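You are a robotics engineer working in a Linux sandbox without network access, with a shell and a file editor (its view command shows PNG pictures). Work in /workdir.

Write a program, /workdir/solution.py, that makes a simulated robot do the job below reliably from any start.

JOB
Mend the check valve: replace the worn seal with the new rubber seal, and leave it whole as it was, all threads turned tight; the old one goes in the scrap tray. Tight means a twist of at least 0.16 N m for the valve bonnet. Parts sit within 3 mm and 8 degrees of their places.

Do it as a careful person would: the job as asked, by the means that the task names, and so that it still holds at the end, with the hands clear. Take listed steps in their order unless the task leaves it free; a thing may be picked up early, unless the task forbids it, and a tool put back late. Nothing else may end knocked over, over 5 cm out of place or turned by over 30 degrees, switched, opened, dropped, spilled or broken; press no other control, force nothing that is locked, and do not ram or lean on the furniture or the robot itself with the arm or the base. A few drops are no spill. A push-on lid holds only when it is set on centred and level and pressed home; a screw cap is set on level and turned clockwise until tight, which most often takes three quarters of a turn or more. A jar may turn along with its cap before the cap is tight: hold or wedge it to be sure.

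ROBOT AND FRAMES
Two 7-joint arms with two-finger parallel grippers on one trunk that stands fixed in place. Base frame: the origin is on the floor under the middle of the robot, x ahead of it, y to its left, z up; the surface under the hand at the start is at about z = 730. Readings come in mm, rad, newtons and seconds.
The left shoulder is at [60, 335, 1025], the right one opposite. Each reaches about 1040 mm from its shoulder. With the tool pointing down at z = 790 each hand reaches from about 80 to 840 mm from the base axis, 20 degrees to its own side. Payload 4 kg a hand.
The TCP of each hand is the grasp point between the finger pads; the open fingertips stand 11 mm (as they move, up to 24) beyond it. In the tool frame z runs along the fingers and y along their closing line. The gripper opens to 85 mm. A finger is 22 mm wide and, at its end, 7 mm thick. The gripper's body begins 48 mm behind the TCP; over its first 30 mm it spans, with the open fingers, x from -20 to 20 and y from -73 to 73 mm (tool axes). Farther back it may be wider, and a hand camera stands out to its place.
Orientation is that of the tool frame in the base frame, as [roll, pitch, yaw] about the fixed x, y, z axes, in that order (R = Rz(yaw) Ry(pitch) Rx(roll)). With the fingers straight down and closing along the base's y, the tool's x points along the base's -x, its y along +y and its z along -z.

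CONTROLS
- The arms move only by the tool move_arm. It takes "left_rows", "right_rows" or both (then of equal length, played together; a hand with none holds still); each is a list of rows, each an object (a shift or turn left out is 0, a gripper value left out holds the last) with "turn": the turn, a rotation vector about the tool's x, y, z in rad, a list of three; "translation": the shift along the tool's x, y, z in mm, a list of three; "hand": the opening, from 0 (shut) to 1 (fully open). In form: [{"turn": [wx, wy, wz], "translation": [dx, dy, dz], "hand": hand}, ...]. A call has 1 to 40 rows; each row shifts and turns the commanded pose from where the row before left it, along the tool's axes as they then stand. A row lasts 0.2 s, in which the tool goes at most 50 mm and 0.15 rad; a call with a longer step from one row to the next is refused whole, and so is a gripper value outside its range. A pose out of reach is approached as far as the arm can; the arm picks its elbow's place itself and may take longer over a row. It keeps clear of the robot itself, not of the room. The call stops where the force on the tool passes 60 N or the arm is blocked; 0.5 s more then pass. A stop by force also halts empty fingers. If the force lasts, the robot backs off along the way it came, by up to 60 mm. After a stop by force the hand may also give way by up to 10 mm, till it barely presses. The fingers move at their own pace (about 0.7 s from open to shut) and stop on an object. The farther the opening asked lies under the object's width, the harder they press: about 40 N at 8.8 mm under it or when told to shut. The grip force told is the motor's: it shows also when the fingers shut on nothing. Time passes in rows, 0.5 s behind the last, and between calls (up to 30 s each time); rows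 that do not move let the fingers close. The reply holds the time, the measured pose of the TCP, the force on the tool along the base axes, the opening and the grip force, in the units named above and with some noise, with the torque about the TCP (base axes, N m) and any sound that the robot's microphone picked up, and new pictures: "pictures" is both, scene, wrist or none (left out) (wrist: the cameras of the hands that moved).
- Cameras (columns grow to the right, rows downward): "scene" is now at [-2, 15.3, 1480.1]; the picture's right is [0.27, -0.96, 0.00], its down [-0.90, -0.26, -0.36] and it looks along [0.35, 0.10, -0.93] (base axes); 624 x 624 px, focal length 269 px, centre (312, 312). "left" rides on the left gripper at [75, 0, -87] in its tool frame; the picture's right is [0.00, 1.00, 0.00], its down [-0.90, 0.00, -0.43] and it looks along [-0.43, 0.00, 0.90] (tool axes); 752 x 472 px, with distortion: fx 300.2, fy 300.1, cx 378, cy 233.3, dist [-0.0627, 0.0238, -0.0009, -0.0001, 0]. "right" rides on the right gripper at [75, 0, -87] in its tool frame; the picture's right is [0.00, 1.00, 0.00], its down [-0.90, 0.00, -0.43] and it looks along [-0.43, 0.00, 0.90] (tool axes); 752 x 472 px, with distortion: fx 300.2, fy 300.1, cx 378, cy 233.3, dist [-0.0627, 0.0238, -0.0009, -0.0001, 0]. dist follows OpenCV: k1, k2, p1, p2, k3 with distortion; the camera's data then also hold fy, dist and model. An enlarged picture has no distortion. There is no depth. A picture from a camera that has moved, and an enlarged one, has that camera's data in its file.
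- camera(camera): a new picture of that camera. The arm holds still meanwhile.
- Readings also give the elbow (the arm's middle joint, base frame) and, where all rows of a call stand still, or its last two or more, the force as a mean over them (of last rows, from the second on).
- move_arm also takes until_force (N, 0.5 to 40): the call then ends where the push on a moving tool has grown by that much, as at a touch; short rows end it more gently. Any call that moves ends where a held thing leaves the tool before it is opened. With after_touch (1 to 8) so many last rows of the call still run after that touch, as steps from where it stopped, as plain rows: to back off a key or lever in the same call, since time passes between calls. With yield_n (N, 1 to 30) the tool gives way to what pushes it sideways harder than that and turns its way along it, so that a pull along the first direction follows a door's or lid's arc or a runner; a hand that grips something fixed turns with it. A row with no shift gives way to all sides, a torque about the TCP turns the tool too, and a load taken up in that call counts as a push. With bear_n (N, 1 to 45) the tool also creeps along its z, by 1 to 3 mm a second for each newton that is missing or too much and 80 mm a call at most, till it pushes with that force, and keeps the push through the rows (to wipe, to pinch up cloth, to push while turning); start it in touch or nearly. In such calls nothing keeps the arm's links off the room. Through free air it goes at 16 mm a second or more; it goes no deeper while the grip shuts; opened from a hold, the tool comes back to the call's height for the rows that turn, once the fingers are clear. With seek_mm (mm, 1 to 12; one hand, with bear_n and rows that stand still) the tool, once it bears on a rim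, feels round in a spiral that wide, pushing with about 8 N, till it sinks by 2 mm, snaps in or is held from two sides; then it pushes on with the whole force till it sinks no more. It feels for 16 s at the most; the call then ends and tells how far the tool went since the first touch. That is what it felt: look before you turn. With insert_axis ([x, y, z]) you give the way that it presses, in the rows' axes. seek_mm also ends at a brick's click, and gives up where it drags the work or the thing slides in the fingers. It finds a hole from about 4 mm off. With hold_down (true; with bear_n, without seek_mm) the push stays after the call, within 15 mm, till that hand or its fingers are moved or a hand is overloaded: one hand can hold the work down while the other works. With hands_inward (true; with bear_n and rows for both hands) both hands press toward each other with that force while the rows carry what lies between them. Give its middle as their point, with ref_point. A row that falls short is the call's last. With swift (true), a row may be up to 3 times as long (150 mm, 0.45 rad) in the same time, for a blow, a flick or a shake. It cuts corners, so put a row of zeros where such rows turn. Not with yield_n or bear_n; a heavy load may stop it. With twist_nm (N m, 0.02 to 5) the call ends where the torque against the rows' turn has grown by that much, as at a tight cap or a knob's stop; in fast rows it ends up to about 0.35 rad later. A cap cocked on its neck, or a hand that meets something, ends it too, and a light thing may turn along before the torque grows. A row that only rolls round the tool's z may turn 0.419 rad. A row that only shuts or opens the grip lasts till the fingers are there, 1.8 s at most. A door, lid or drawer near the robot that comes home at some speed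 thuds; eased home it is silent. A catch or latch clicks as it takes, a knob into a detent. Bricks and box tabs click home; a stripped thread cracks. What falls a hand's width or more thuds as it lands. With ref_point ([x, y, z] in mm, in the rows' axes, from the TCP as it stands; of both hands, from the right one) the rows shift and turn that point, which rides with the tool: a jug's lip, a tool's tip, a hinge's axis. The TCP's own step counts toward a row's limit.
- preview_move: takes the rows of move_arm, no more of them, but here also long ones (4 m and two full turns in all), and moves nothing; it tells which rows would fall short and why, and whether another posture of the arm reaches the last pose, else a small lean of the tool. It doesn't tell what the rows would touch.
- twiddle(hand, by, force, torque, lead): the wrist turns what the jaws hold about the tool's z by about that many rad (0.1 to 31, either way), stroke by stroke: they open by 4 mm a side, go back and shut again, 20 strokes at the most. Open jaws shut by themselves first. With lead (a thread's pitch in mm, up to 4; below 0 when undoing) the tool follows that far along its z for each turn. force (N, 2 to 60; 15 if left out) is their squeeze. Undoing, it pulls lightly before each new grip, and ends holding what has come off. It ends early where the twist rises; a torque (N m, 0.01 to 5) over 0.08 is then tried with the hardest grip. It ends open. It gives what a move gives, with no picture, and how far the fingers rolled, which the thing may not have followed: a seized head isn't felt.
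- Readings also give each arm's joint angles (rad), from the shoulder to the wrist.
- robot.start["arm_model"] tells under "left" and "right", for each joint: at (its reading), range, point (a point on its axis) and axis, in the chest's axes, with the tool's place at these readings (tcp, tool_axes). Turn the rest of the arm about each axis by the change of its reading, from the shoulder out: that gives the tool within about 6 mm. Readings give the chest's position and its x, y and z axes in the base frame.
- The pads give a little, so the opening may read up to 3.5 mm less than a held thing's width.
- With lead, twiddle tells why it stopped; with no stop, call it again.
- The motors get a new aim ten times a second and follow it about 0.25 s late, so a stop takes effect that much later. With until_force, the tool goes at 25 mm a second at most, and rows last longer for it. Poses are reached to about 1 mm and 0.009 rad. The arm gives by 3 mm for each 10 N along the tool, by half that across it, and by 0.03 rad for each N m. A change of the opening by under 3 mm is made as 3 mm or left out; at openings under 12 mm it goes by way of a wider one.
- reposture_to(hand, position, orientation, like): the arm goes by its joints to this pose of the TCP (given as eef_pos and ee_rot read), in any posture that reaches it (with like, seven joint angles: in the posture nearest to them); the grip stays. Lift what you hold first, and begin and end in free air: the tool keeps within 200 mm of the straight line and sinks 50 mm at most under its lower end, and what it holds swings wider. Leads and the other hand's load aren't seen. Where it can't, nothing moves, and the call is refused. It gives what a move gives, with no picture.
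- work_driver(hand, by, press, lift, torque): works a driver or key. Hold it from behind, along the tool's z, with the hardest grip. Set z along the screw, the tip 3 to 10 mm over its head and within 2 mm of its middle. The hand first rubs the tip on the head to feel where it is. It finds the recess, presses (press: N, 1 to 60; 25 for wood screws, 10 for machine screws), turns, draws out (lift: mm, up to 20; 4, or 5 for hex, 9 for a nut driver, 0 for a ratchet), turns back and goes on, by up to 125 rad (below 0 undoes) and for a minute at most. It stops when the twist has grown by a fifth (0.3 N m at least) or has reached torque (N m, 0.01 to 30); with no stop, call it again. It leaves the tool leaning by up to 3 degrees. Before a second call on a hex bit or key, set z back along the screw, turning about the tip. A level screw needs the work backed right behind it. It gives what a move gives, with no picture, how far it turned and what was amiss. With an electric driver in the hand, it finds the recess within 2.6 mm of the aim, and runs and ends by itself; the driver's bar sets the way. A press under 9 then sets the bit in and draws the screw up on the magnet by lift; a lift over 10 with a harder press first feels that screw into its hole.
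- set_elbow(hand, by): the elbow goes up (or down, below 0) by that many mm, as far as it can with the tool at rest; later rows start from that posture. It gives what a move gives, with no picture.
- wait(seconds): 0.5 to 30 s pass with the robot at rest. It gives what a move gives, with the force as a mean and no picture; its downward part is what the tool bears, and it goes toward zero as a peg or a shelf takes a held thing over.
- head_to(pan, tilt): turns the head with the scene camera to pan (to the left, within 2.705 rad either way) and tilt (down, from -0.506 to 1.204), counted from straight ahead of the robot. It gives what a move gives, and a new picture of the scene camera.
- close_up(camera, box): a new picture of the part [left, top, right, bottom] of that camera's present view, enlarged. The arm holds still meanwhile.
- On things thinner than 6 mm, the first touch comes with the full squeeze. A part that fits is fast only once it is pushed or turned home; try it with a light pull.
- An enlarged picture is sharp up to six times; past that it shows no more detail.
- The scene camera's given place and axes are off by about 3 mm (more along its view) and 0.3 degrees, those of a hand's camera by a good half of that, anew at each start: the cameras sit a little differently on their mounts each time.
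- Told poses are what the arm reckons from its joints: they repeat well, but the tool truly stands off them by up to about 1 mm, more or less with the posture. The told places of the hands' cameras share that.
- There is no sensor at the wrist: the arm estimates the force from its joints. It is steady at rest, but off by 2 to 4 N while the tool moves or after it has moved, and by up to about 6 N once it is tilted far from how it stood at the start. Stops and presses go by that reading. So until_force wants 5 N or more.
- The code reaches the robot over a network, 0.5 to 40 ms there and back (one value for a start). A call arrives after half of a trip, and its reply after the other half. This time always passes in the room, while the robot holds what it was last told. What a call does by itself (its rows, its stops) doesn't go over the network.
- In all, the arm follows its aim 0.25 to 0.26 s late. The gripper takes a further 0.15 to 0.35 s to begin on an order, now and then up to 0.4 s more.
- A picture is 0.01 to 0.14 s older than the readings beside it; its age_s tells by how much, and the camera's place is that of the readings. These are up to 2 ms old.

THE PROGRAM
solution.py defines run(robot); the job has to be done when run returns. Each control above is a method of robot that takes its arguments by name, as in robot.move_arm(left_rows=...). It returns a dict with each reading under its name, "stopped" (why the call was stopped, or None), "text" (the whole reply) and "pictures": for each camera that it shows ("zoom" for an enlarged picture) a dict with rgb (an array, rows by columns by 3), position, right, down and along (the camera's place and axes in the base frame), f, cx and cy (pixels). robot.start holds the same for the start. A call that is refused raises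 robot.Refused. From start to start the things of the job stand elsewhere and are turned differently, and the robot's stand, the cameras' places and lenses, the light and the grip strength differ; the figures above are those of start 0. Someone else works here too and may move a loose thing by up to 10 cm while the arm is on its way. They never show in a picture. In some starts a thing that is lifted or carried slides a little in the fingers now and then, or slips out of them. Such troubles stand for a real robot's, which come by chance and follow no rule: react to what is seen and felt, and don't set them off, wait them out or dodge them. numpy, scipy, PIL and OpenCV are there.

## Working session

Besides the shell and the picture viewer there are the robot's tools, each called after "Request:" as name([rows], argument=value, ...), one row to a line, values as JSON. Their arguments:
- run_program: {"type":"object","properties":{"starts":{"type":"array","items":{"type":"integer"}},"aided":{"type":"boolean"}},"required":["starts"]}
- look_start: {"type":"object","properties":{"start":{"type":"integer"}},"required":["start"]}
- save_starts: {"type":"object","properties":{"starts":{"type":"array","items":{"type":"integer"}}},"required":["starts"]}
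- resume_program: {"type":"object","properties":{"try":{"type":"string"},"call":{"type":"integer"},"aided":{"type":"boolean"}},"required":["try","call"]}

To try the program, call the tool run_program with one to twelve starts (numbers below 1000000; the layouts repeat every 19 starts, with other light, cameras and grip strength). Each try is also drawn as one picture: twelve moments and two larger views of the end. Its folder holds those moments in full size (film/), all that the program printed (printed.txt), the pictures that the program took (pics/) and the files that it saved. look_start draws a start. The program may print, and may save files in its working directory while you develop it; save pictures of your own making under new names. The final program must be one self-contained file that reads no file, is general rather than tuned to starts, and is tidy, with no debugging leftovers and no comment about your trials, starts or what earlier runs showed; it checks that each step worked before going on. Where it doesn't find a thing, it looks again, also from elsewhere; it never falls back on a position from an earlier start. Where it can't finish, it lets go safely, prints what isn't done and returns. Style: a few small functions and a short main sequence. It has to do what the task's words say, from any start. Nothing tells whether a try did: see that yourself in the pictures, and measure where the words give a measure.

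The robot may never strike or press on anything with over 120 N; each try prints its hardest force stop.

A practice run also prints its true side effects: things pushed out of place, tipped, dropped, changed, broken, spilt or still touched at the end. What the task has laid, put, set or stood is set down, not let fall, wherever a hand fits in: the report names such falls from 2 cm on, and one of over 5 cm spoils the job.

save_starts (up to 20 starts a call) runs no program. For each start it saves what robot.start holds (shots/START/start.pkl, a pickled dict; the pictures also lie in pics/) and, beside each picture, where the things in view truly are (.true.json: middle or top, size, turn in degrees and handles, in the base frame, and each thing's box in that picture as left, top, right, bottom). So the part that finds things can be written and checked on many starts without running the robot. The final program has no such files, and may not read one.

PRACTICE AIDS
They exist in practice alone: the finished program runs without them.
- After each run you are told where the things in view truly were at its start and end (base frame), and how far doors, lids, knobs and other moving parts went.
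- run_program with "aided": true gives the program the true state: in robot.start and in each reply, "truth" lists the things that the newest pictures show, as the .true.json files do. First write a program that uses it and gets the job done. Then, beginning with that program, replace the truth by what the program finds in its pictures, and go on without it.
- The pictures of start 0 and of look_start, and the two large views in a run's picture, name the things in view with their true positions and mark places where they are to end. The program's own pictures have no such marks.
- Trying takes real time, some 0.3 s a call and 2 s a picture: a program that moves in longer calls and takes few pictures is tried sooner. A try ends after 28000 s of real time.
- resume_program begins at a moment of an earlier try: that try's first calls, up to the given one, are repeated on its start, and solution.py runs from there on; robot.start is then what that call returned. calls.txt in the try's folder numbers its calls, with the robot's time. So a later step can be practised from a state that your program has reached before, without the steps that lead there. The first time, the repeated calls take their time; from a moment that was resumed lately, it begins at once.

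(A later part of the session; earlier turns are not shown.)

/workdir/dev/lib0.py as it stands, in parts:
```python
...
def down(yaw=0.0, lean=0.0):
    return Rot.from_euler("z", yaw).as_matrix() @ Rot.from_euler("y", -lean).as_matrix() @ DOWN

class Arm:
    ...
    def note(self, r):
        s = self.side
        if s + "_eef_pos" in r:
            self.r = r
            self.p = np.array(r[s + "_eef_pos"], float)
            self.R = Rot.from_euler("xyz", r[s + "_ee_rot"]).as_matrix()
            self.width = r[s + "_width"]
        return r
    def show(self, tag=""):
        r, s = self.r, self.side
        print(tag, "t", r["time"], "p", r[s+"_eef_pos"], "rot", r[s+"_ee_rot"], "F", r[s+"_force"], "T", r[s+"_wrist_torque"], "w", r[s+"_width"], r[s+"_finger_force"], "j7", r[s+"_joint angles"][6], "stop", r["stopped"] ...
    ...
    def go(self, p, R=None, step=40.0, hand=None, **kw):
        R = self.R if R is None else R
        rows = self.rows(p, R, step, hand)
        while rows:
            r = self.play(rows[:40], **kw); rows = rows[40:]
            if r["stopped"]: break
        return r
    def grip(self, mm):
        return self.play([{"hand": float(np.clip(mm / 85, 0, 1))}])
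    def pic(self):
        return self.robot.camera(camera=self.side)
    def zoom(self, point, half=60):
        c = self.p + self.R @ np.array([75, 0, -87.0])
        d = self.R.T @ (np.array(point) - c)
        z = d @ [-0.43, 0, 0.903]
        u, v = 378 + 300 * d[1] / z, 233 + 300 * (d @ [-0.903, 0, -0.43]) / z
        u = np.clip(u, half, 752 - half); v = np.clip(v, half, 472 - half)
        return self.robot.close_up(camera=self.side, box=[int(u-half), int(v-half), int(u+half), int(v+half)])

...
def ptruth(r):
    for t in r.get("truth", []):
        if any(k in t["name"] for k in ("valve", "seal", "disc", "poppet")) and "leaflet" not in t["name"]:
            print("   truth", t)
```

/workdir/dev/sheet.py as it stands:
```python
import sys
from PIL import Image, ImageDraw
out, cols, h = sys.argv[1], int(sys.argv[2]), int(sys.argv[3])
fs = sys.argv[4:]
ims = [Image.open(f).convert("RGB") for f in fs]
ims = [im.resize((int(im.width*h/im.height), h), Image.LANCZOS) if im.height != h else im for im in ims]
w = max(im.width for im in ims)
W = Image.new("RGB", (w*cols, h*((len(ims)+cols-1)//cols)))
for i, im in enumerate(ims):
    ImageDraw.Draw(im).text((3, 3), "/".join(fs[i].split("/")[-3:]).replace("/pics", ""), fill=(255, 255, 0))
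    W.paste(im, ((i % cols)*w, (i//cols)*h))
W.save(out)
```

View /workdir/pics/a.png

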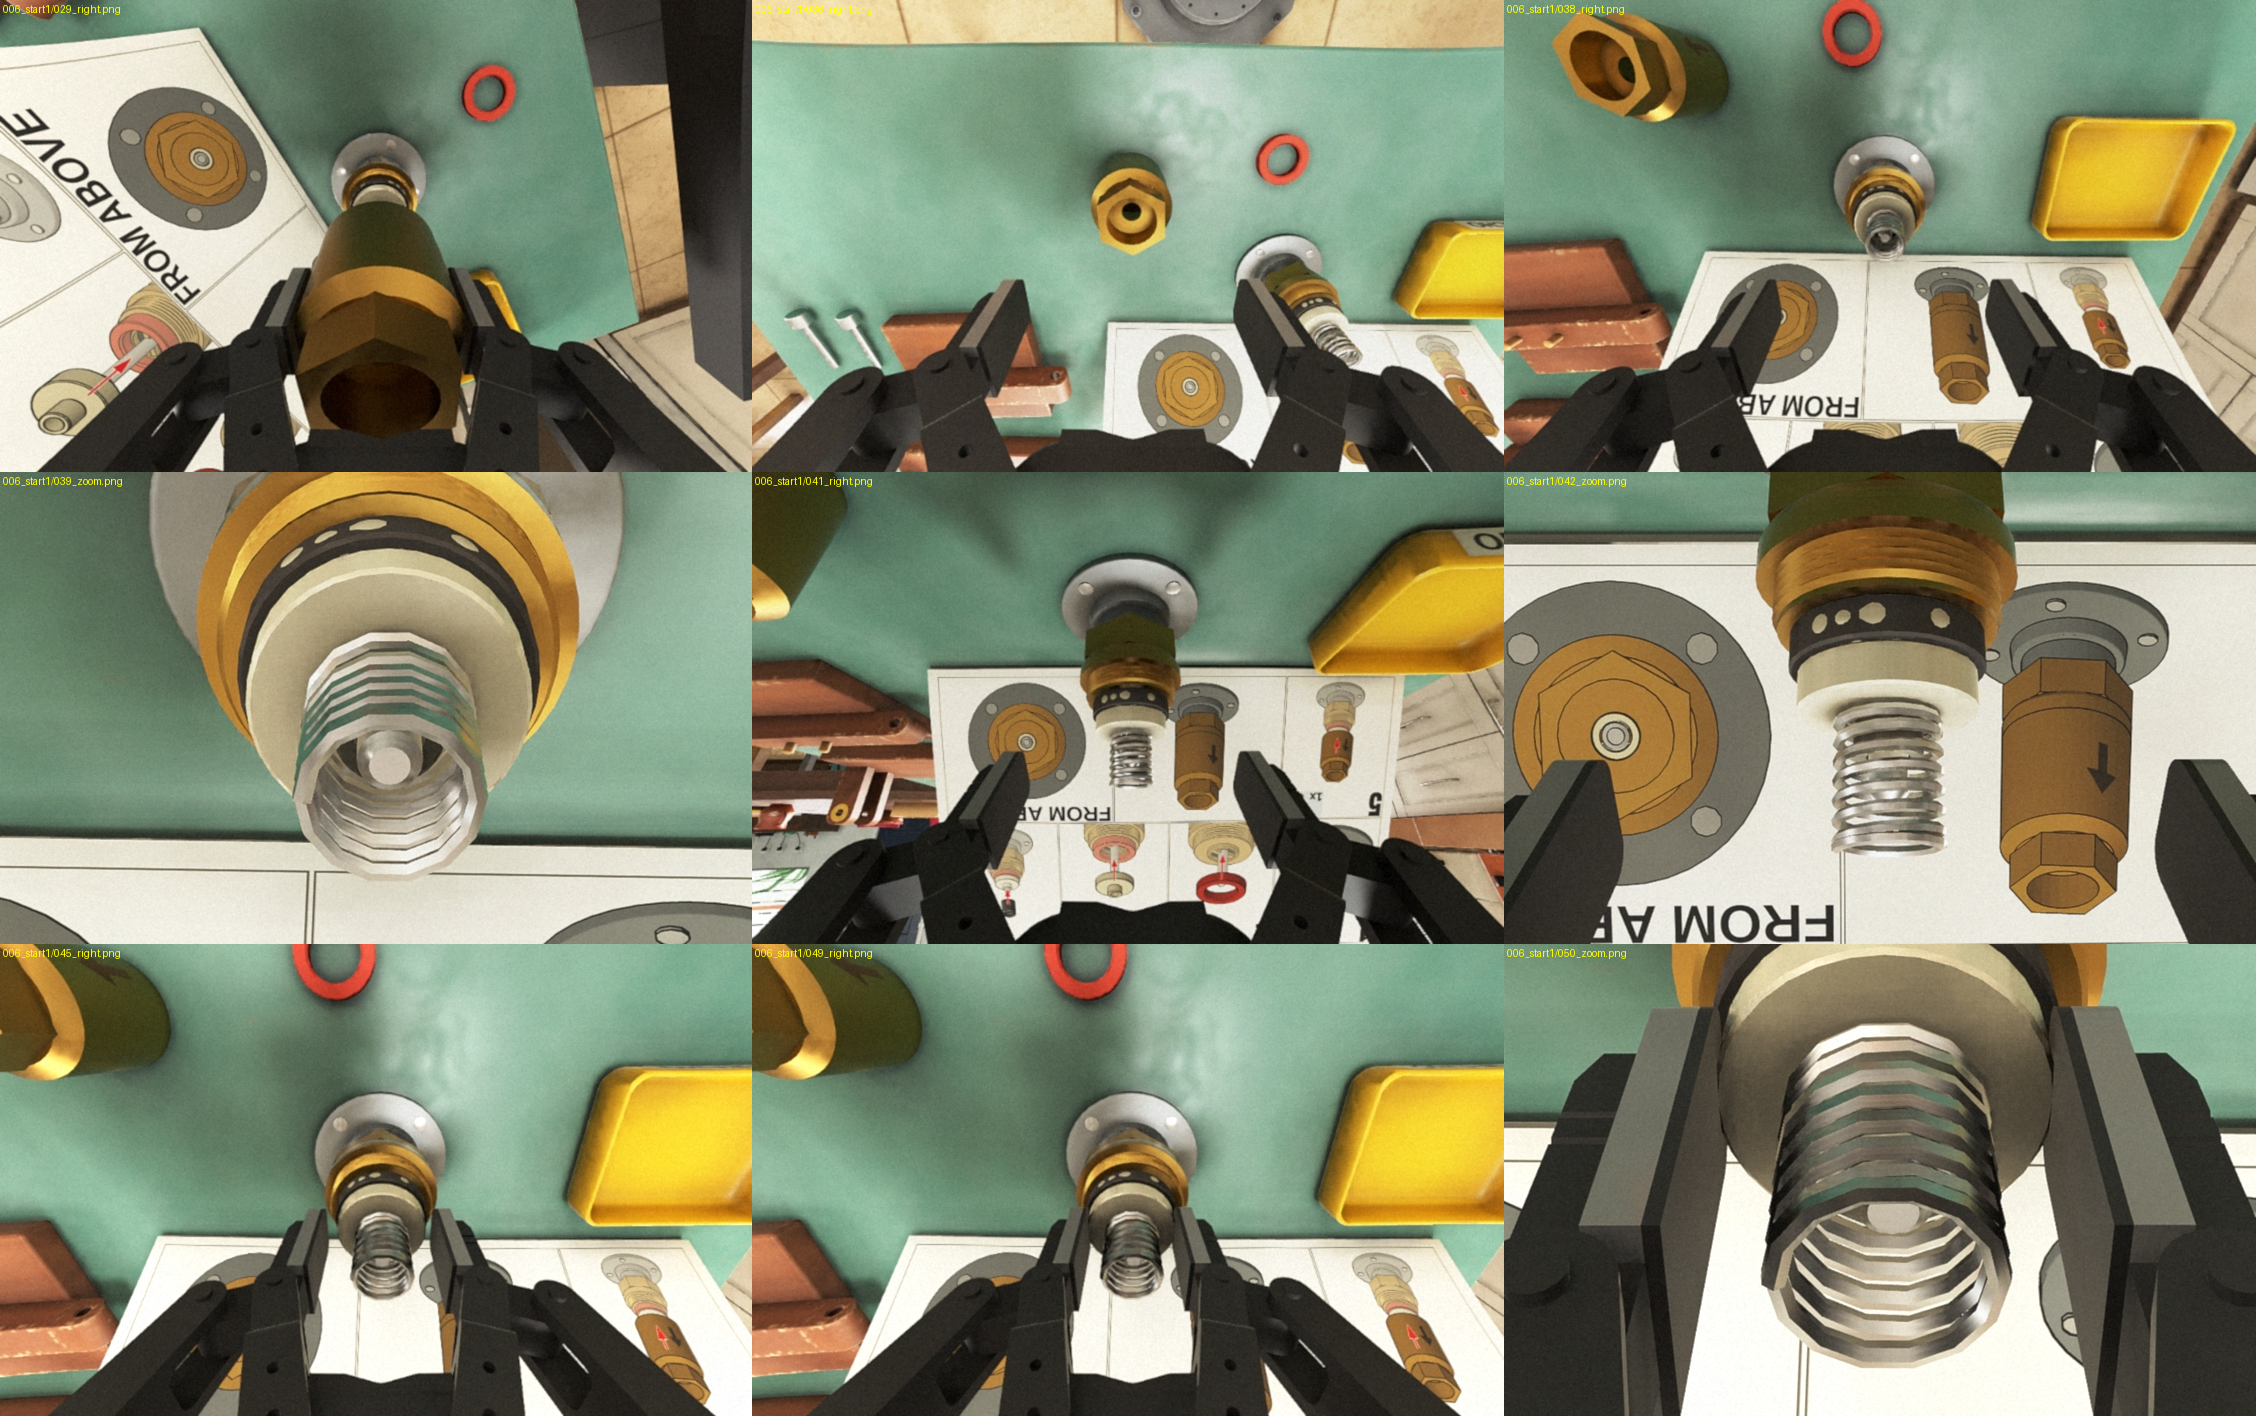

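```bash
cd /workdir/dev; tail -3 ../runs/006_start1/calls.txt; cat > e4.py <<'EOF'
def run(robot):
    L, A = Arm(robot, "left"), Arm(robot, "right")
    A.note(robot.wait(seconds=0.5))
    V = np.array([460., -50., 0])
    A.go(A.p + [0, 0, 45], step=8); A.show("lifted")
    ptruth(A.pic())
    A.zoom(A.p + [0, 0, -20], 60)
    P = V + [-90, 80, 0]
    A.go(P + [0, 0, 879], down(), step=20); A.show("carried")
    A.go(P + [0, 0, 764], down(), step=20); A.show("low")
    A.go(P + [0, 0, 750], down(), step=1.5, until_force=5); A.show("touch")
    A.grip(55); A.show("open")
    A.go(P + [0, 0, 810], down(), step=20); A.show("up")
    ptruth(A.pic())
    A.zoom(P + [0, 0, 745], 45)
    A.go(P + [0, 0, 880], down()); A.show("up")
    A.go(V + [0, 0, 880], down()); A.show("over")
    for i in range(2):
        A.note(robot.wait(seconds=0.5)); A.show("  wait")
    for i in range(4):
        A.go(V + [0, 0, 880], down()); A.show("  corr")
    A.zoom(V + [0, 0, 815], 45)
    A.go(V + [0, 0, 822], down(), step=15, hand=55/85); A.show("at seal")
    A.zoom(V + [0, 0, 805], 80)
    for w in (43, 40, 36):
        A.grip(w); A.show("grip %d" % w)
        A.zoom(V + [0, 0, 805], 60)
    A.go(A.p + [0, 0, 5], step=2); A.show("lift 5")
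    A.go(A.p + [0, 0, 50], step=10); A.show("lift 50")
    ptruth(A.pic())
    A.zoom(V + [0, 0, 815], 45)
    T = V + [-10, 200, 0]
    A.go(T + [0, 0, 877], down()); A.show("carried")
    A.go(T + [0, 0, 768], down(), step=25); A.show("low")
    A.go(T + [0, 0, 750], down(), step=1.5, until_force=5); A.show("touch")
    A.grip(55); A.show("open")
    A.go(T + [0, 0, 880], down()); A.show("up")
    ptruth(A.pic())
    A.go(V + [0, 0, 880], down()); A.show("over")
    A.zoom(V + [0, 0, 810], 45)
    A.go(V + [-40, 0, 850], down(0, 0.7), hand=1); A.show("side")
    A.zoom(V + [0, 0, 812], 65)
EOF
cat lib0.py e4.py > ../solution.py
```

```text
39 175.3 s move_arm
40 175.4 s camera
41 175.4 s close_up
```

Request:
resume_program(try="runs/006_start1", call=41, aided=true)

```text
start 1: the program ran to its end; ended at 218 s after 42 calls; force stops 0; side effects: none; picture: runs/007_start1/film.png
truly, at the start (base frame, mm): rubber seal middle [345.0, -73.0, 734.0], turned -133.0 degrees; valve spring middle [460.0, -50.0, 830.0], turned -90.0 degrees; valve bonnet middle [460.0, -50.0, 827.0], turned -90.0 degrees; scrap top [450.0, 150.0, 734.0], turned -90.0 degrees; scrap tray middle [450.0, 150.0, 744.0], turned -90.0 degrees; check valve leaflet middle [623.0, -16.0, 863.0], turned -91.0 degrees
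truly, at the end (base frame, mm): rubber seal middle [345.0, -73.0, 734.0], turned -133.0 degrees; valve disc middle [370.0, 30.0, 739.0], turned -90.0 degrees; valve spring middle [370.0, 30.0, 753.0], turned -90.0 degrees; valve bonnet middle [370.0, -200.0, 770.0], turned -147.0 degrees; worn seal middle [450.0, 150.0, 738.0], turned -90.0 degrees; scrap top [450.0, 150.0, 734.0], turned -90.0 degrees; check valve leaflet middle [623.0, -16.0, 863.0], turned -91.0 degrees; scrap tray middle [450.0, 150.0, 744.0], turned -90.0 degrees; press lid middle [594.0, -366.0, 759.0], turned 4.0 degrees
9.0], 'yaw': -133.0, 'tilt': 0, 'foot_top_z': [730.0, 739.0]}
   truth {'name': 'valve disc', 'centre': [370.0, 30.0, 739.0], 'size': [38.0, 38.0, 18.0], 'yaw': -90.0, 'tilt': 0, 'foot_top_z': [730.0, 748.0]}
   truth {'name': 'valve spring', 'centre': [370.0, 30.0, 753.0], 'size': [23.0, 23.0, 28.0], 'yaw': -90.0, 'tilt': 0, 'foot_top_z': [739.0, 767.0]}
   truth {'name': 'valve bonnet', 'centre': [370.0, -200.0, 770.0], 'size': [59.0, 59.0, 81.0], 'yaw': -147.0, 'tilt': 0, 'foot_top_z': [730.0, 811.0]}
   truth {'name': 'worn seal', 'centre': [460.0, -51.0, 849.0], 'size': [42.0, 42.0, 9.0], 'yaw': -90.0, 'tilt': 0, 'foot_top_z': [844.0, 854.0]}
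carried t 205.9 p [450.2, 149.7, 877.8] rot [-3.138, 0.001, 3.14] F [-0.2, -0.9, 0.6] T [-0.03, -0.11, -0.06] w 36.0 2.0 j7 1.881 stop None
low t 207.6 p [449.6, 150.2, 767.2] rot [3.139, -0.002, 3.14] F [0.5, -0.4, 1.2] T [0.01, -0.05, 0.03] w 36.0 2.5 j7 1.827 stop None
touch t 209.7 p [450.4, 150.4, 760.6] rot [3.14, -0.002, -3.136] F [1.1, 1.6, 1.3] T [-0.25, 0.05, -0.04] w 36.0 1.6 j7 1.824 stop stopped in row 8 (right hand): the force on the tool changed by as much as was asked; the commanded pose now lies on the row's line, as far along as the tool got
open t 211.6 p [449.0, 151.2, 760.4] rot [3.14, -0.002, -3.136] F [1.8, 0.5, 2.0] T [-0.09, 0.12, -0.05] w 55.7 0.0 j7 1.822 stop None
up t 212.7 p [449.9, 149.2, 880.7] rot [3.14, 0.003, 3.142] F [-0.7, 0.9, 0.8] T [-0.19, -0.2, -0.05] w 55.7 0.1 j7 1.881 stop None
   truth {'name': 'rubber seal', 'centre': [345.0, -73.0, 734.0], 'size': [42.0, 42.0, 9.0], 'yaw': -133.0, 'tilt': 0, 'foot_top_z': [730.0, 739.0]}
   truth {'name': 'valve disc', 'centre': [370.0, 30.0, 739.0], 'size': [38.0, 38.0, 18.0], 'yaw': -90.0, 'tilt': 0, 'foot_top_z': [730.0, 748.0]}
   truth {'name': 'valve spring', 'centre': [370.0, 30.0, 753.0], 'size': [23.0, 23.0, 28.0], 'yaw': -90.0, 'tilt': 0, 'foot_top_z': [739.0, 767.0]}
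   truth {'name': 'valve bonnet', 'centre': [370.0, -200.0, 770.0], 'size': [59.0, 59.0, 81.0], 'yaw': -147.0, 'tilt': 0, 'foot_top_z': [730.0, 811.0]}
   truth {'name': 'worn seal', 'centre': [450.0, 150.0, 738.0], 'size': [42.0, 42.0, 9.0], 'yaw': -90.0, 'tilt': 0, 'foot_top_z': [734.0, 743.0]}
over t 215.0 p [459.8, -49.4, 879.8] rot [-3.14, 0.0, 3.141] F [-0.1, 0.9, 1.0] T [-0.25, 0.03, -0.04] w 55.7 0.1 j7 1.981 stop None
side t 218.0 p [420.4, -50.3, 849.6] rot [-3.138, 0.695, -3.136] F [-0.1, 0.0, 2.3] T [0.02, 0.31, -0.1] w 85.3 0.1 j7 0.579 stop None
```

```bash
cd /workdir; grep -v truth runs/007_start1/printed.txt | cut -c1-170; python3 dev/sheet.py pics/a.png 3 472 $(ls runs/007_start1/pics/*zoom.png | tail -10 | head -6);  python3 dev/sheet.py pics/b.png 2 472 $(ls runs/007_start1/pics/*zoom.png | tail -3)  $(ls runs/007_start1/pics/*right.png | tail -1)
```

```text
lifted t 178.9 p [459.7, -51.0, 874.1] rot [-3.14, 0.004, 3.135] F [0.3, 0.0, -0.6] T [-0.07, 0.0, -0.15] w 38.0 33.9 j7 1.953 stop None
carried t 180.9 p [369.6, 30.4, 879.8] rot [3.139, -0.005, 3.141] F [0.4, 0.7, 0.5] T [-0.13, 0.04, -0.03] w 38.0 33.5 j7 1.724 stop None
low t 182.7 p [370.5, 29.9, 763.0] rot [3.14, 0.0, -3.14] F [0.5, 0.5, 1.4] T [-0.11, -0.08, -0.1] w 38.0 34.6 j7 1.592 stop None
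touch t 185.3 p [369.9, 30.1, 753.2] rot [-3.135, 0.001, -3.14] F [1.1, 0.3, 1.9] T [-0.12, 0.11, 0.01] w 38.0 34.4 j7 1.578 stop stopped in row 9 (right hand): the force
open t 186.5 p [369.8, 30.2, 753.2] rot [-3.135, 0.001, -3.14] F [1.1, 0.7, 1.4] T [-0.14, 0.11, 0.0] w 54.8 0.1 j7 1.578 stop None
up t 187.8 p [370.3, 28.9, 809.5] rot [3.138, 0.002, -3.14] F [0.4, -0.1, -0.2] T [-0.13, 0.14, -0.06] w 54.8 0.1 j7 1.646 stop None
up t 188.8 p [369.3, 30.5, 880.7] rot [3.136, 0.004, -3.14] F [0.7, -0.1, 0.4] T [-0.07, 0.1, -0.1] w 54.8 0.1 j7 1.724 stop None
over t 190.2 p [459.7, -50.5, 879.1] rot [-3.138, -0.007, 3.136] F [1.1, 0.9, -0.4] T [-0.05, 0.1, -0.06] w 54.8 0.0 j7 1.977 stop None
  wait t 191.2 p [459.8, -50.7, 879.3] rot [-3.135, -0.005, 3.136] F [1.6, 0.7, -0.3] T [-0.03, 0.16, -0.09] w 54.8 0.0 j7 1.976 stop None
  wait t 192.2 p [459.8, -50.7, 879.2] rot [-3.135, -0.005, 3.136] F [1.6, 0.8, -0.2] T [-0.07, 0.17, -0.07] w 54.8 0.1 j7 1.976 stop None
  corr t 193.0 p [460.0, -49.7, 880.3] rot [3.138, 0.002, -3.138] F [-0.1, -0.3, -1.0] T [0.09, -0.07, -0.1] w 54.8 0.2 j7 1.979 stop None
  corr t 193.7 p [459.4, -49.7, 879.7] rot [-3.138, -0.004, 3.138] F [0.3, 0.3, -0.2] T [-0.03, -0.05, -0.05] w 54.8 0.0 j7 1.974 stop None
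  corr t 194.4 p [460.7, -49.9, 880.5] rot [-3.138, -0.002, 3.138] F [0.9, 0.1, 0.3] T [-0.03, 0.02, -0.08] w 54.8 0.0 j7 1.977 stop None
  corr t 195.2 p [459.9, -50.4, 879.4] rot [3.135, 0.005, -3.136] F [0.0, 0.7, 0.3] T [-0.07, -0.11, -0.05] w 54.8 0.0 j7 1.981 stop None
at seal t 196.6 p [460.2, -49.8, 821.9] rot [-3.137, 0.001, 3.14] F [0.0, -1.2, 0.3] T [0.26, -0.16, 0.08] w 54.8 0.0 j7 1.915 stop None
grip 43 t 197.8 p [460.1, -49.7, 821.9] rot [-3.137, 0.001, 3.14] F [-0.1, -1.3, 0.4] T [0.26, -0.18, 0.07] w 42.9 0.0 j7 1.915 stop None
grip 40 t 199.1 p [460.1, -49.7, 821.9] rot [-3.137, 0.001, 3.14] F [0.0, -1.3, 0.3] T [0.27, -0.15, 0.05] w 42.0 5.4 j7 1.915 stop None
grip 36 t 200.8 p [460.1, -49.7, 821.9] rot [-3.137, 0.001, 3.14] F [-0.2, -1.3, 0.3] T [0.27, -0.18, 0.06] w 42.0 20.0 j7 1.915 stop None
lift 5 t 202.0 p [460.1, -49.6, 827.1] rot [-3.138, 0.003, 3.14] F [-0.2, -0.9, 0.1] T [0.28, -0.21, 0.07] w 42.0 20.8 j7 1.92 stop None
lift 50 t 203.3 p [460.0, -50.3, 872.4] rot [-3.138, 0.003, 3.14] F [0.0, -0.3, 0.3] T [-0.04, -0.11, -0.08] w 36.0 2.4 j7 1.969 stop stopped in row 5 (right hand): the h
carried t 205.9 p [450.2, 149.7, 877.8] rot [-3.138, 0.001, 3.14] F [-0.2, -0.9, 0.6] T [-0.03, -0.11, -0.06] w 36.0 2.0 j7 1.881 stop None
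low t 207.6 p [449.6, 150.2, 767.2] rot [3.139, -0.002, 3.14] F [0.5, -0.4, 1.2] T [0.01, -0.05, 0.03] w 36.0 2.5 j7 1.827 stop None
touch t 209.7 p [450.4, 150.4, 760.6] rot [3.14, -0.002, -3.136] F [1.1, 1.6, 1.3] T [-0.25, 0.05, -0.04] w 36.0 1.6 j7 1.824 stop stopped in row 8 (right hand): the forc
open t 211.6 p [449.0, 151.2, 760.4] rot [3.14, -0.002, -3.136] F [1.8, 0.5, 2.0] T [-0.09, 0.12, -0.05] w 55.7 0.0 j7 1.822 stop None
up t 212.7 p [449.9, 149.2, 880.7] rot [3.14, 0.003, 3.142] F [-0.7, 0.9, 0.8] T [-0.19, -0.2, -0.05] w 55.7 0.1 j7 1.881 stop None
over t 215.0 p [459.8, -49.4, 879.8] rot [-3.14, 0.0, 3.141] F [-0.1, 0.9, 1.0] T [-0.25, 0.03, -0.04] w 55.7 0.1 j7 1.981 stop None
side t 218.0 p [420.4, -50.3, 849.6] rot [-3.138, 0.695, -3.136] F [-0.1, 0.0, 2.3] T [0.02, 0.31, -0.1] w 85.3 0.1 j7 0.579 stop None
```

View /workdir/pics/a.png

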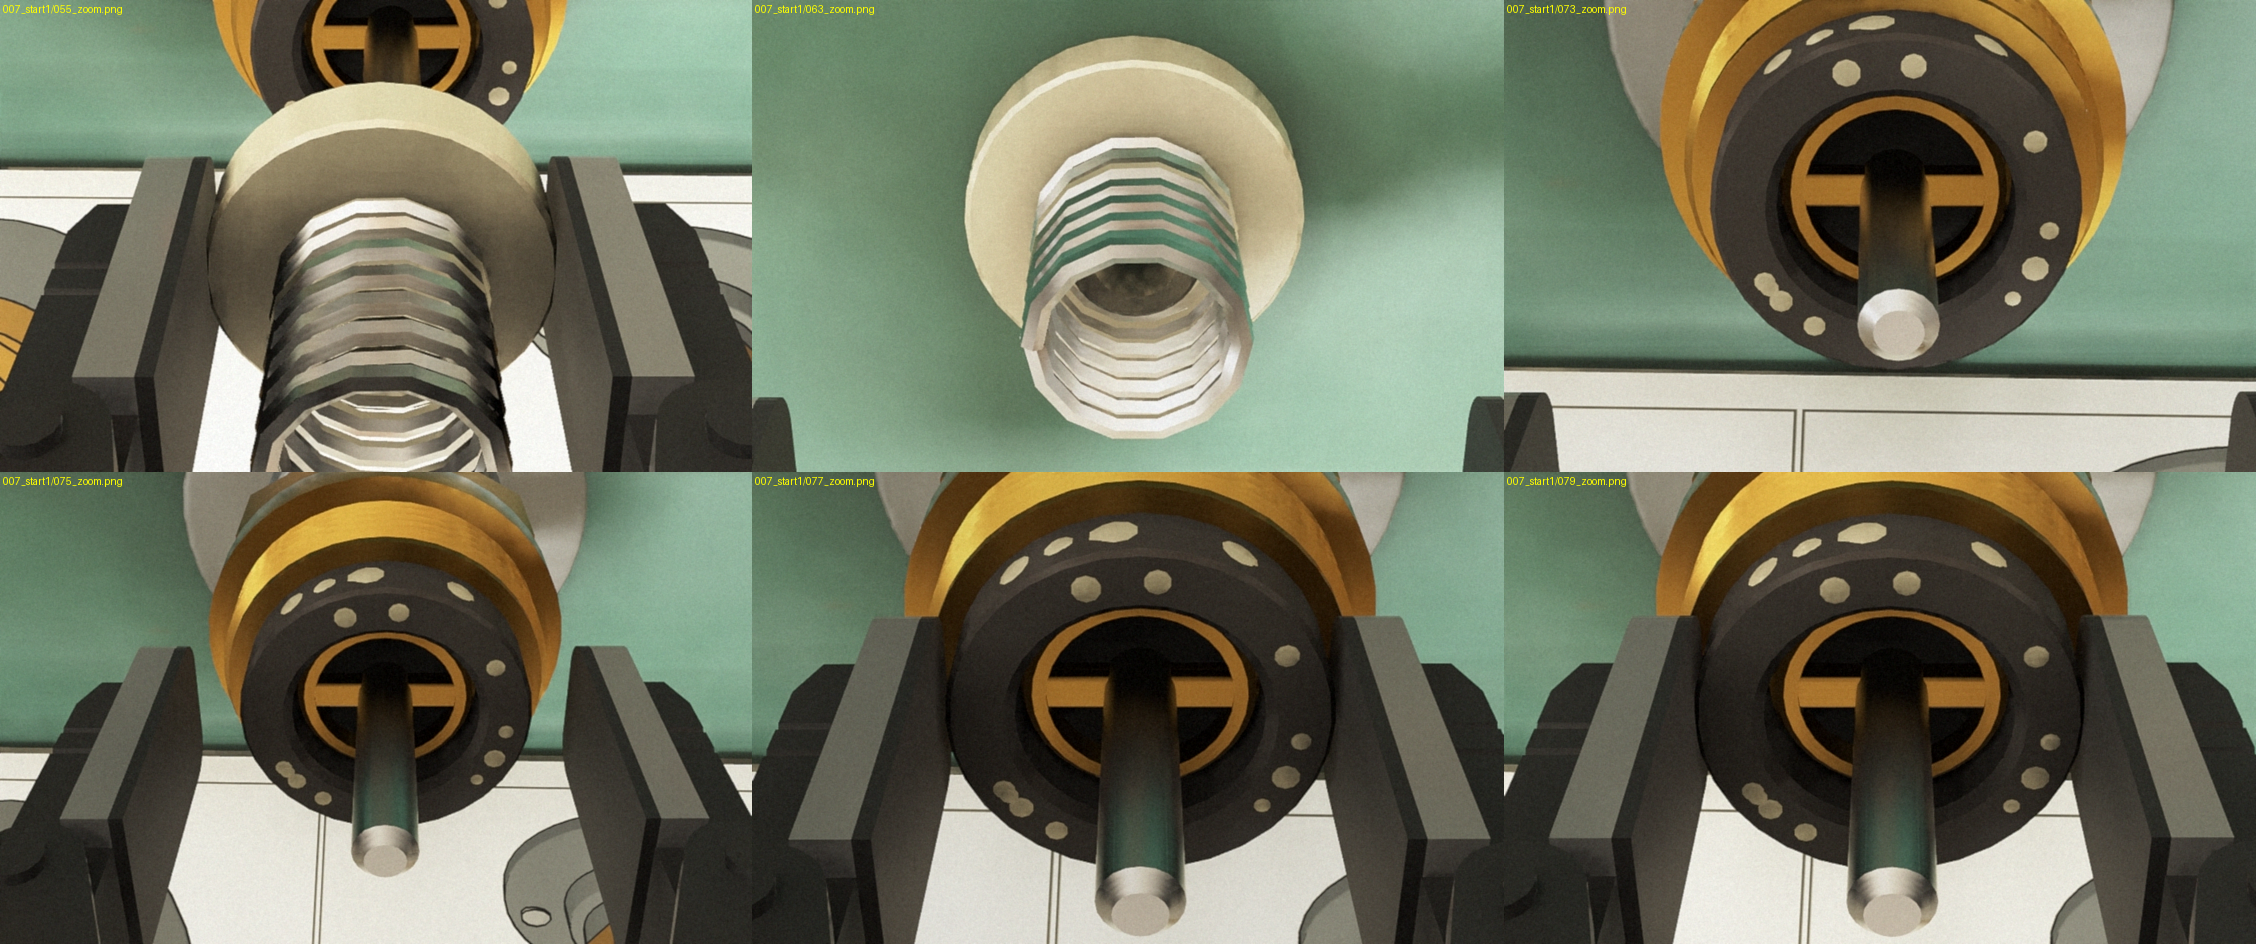

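View /workdir/pics/b.png

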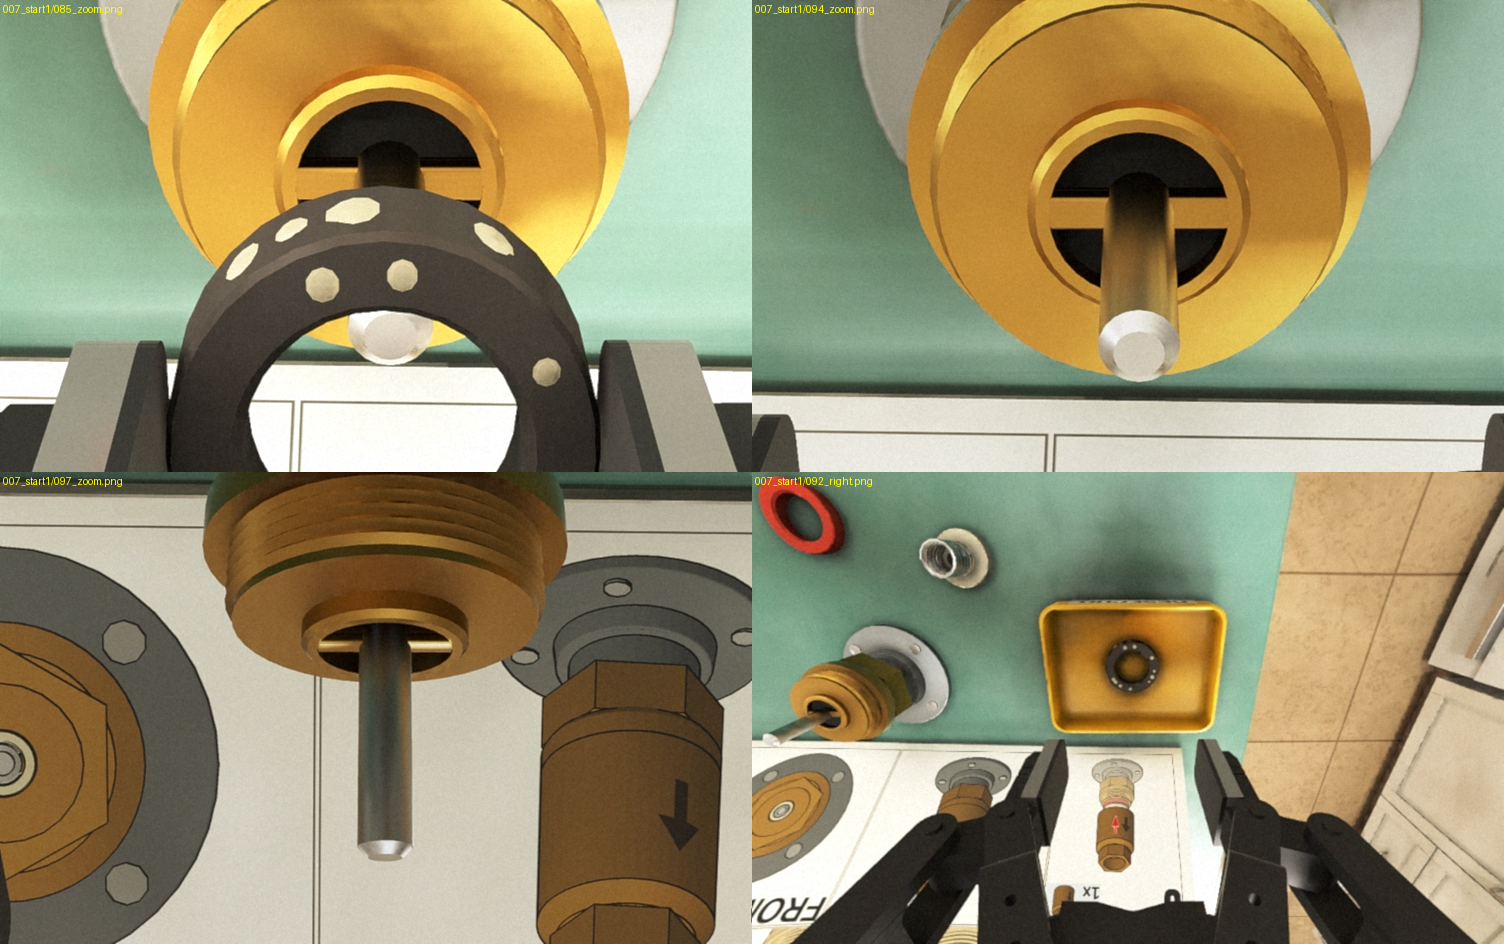

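```bash
cd /workdir; grep "lift 50" runs/007_start1/printed.txt; grep "disc" runs/007_start1/printed.txt | head -2;  grep "spring" runs/007_start1/printed.txt | head -2; cat runs/007_start1/pics/094_zoom.json; echo; cat runs/007_start1/pics/097_zoom.json; echo; tail -45 runs/007_start1/calls.txt | tr '\n' ';'
cat > dev/cam.py <<'EOF'
import json, numpy as np, cv2
from PIL import Image
def load(path):
    c = json.load(open(path.replace(".png", ".json")))
    for k in ("position", "right", "down", "along", "dist"):
        if k in c: c[k] = np.array(c[k], float)
    c["rgb"] = np.array(Image.open(path).convert("RGB"))
    return c
def proj(c, P):
    d = np.asarray(P, float) - c["position"]
    z = d @ c["along"]; x = d @ c["right"] / z; y = d @ c["down"] / z
    if "dist" in c:
        k1, k2, p1, p2, k3 = c["dist"]; r2 = x*x + y*y; g = 1 + r2*(k1 + r2*(k2 + r2*k3))
        x, y = x*g + 2*p1*x*y + p2*(r2 + 2*x*x), y*g + p1*(r2 + 2*y*y) + 2*p2*x*y
    return np.stack([c["cx"] + c["f"]*x, c["cy"] + c.get("fy", c["f"])*y], -1)
def top(c, xy, z, half, res):
    g = np.arange(-half, half + 1e-6, res)
    Y, X = np.meshgrid(g + xy[1], g + xy[0])
    uv = proj(c, np.stack([X, Y, np.full_like(X, z)], -1)).astype(np.float32)
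    return cv2.remap(c["rgb"], uv[..., 0], uv[..., 1], cv2.INTER_LINEAR)
def side(c, xy, z0, z1, half, res):
    Y, Z = np.meshgrid(np.arange(-half, half + 1e-6, res) + xy[1], np.arange(z1, z0, -res))
    uv = proj(c, np.stack([np.full_like(Y, xy[0]), Y, Z], -1)).astype(np.float32)
    return cv2.remap(c["rgb"], uv[..., 0], uv[..., 1], cv2.INTER_LINEAR)
def rings(im, half, res, radii):
    im = im.copy(); c = int(round(half/res))
    for r in radii: cv2.circle(im, (c*16, c*16), int(r/res*16), (255, 0, 255) if r % 10 == 0 else (0, 255, 255), 1, cv2.LINE_AA, 4)
    return im
EOF
cd dev; python3 -c "
from cam import *
V=(460,-50)
a=load('../runs/007_start1/pics/094_zoom.png'); b=load('../runs/007_start1/pics/097_zoom.png'); s=load('../runs/006_start1/pics/042_zoom.png'); h=load('../runs/004_start1/pics/006_zoom.png'); w=load('../runs/007_start1/pics/073_zoom.png')
R=range(5,35,5)
ims=[rings(top(a,V,798,32,.1),32,.1,R),rings(top(w,V,807,32,.1),32,.1,R),rings(top(h,V,867,32,.1),32,.1,R)]
def grid(im):
    im=im.copy()
    for k,z in enumerate(range(850,786,-5)):
        cv2.line(im,(0,k*50),(640,k*50),(255,0,255),1); cv2.putText(im,str(z),(2,k*50+12),0,.45,(255,0,255))
    for k in range(20,640,50): cv2.line(im,(k,0),(k,640),(0,255,255),1)
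    return im[:641,:641]
S=[grid(side(b,V,785.8,850,32,.1)),grid(side(s,V,785.8,850,32,.1)),rings(top(load('../runs/007_start1/pics/063_zoom.png'),(370,30),739,32,.1),32,.1,R)]
Image.fromarray(np.vstack([np.hstack(ims),np.hstack(S)])).save('../pics/a.png')
"
```

```text
lift 50 t 203.3 p [460.0, -50.3, 872.4] rot [-3.138, 0.003, 3.14] F [0.0, -0.3, 0.3] T [-0.04, -0.11, -0.08] w 36.0 2.4 j7 1.969 stop stopped in row 5 (right hand): the held thing left the tool; the commanded pose is now the measured one
   truth {'name': 'valve disc', 'centre': [460.0, -51.0, 860.0], 'size': [38.0, 38.0, 18.0], 'yaw': -90.0, 'tilt': 0, 'foot_top_z': [851.0, 869.0]}
   truth {'name': 'valve disc', 'centre': [370.0, 30.0, 739.0], 'size': [38.0, 38.0, 18.0], 'yaw': -90.0, 'tilt': 0, 'foot_top_z': [730.0, 748.0]}
   truth {'name': 'valve spring', 'centre': [460.0, -51.0, 874.0], 'size': [23.0, 23.0, 28.0], 'yaw': -90.0, 'tilt': 0, 'foot_top_z': [860.0, 888.0]}
   truth {'name': 'valve spring', 'centre': [370.0, 30.0, 753.0], 'size': [23.0, 23.0, 28.0], 'yaw': -90.0, 'tilt': 0, 'foot_top_z': [739.0, 767.0]}
{"position": [384.5, -49.6, 968.1], "right": [0.0003, 1.0, 0.0003], "down": [0.9031, -0.0004, 0.4294], "along": [0.4294, 0.0001, -0.9031], "f": 1568.2, "cx": 381.2, "cy": 237.0, "age_s": 0.027}
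{"position": [306.6, -51.2, 869.4], "right": [-0.0028, 1.0, -0.0007], "down": [0.4177, 0.0018, 0.9085], "along": [0.9085, 0.0023, -0.4177], "f": 1081.3, "cx": 375.9, "cy": 152.7, "age_s": 0.024}
39 176.0 s move_arm;40 176.0 s camera;41 176.1 s close_up;42 177.2 s wait;43 178.9 s move_arm;44 178.9 s camera;45 179.0 s close_up;46 180.9 s move_arm;47 182.7 s move_arm;48 185.3 s move_arm;49 186.5 s move_arm;50 187.8 s move_arm;51 187.8 s camera;52 187.8 s close_up;53 188.8 s move_arm;54 190.2 s move_arm;55 191.2 s wait;56 192.2 s wait;57 193.0 s move_arm;58 193.7 s move_arm;59 194.4 s move_arm;60 195.2 s move_arm;61 195.2 s close_up;62 196.6 s move_arm;63 196.6 s close_up;64 197.8 s move_arm;65 197.8 s close_up;66 199.1 s move_arm;67 199.1 s close_up;68 200.8 s move_arm;69 200.8 s close_up;70 202.0 s move_arm;71 203.3 s move_arm;72 203.3 s camera;73 203.4 s close_up;74 205.9 s move_arm;75 207.6 s move_arm;76 209.7 s move_arm;77 211.6 s move_arm;78 212.7 s move_arm;79 212.7 s camera;80 215.0 s move_arm;81 215.1 s close_up;82 218.0 s move_arm;83 218.0 s close_up;
```

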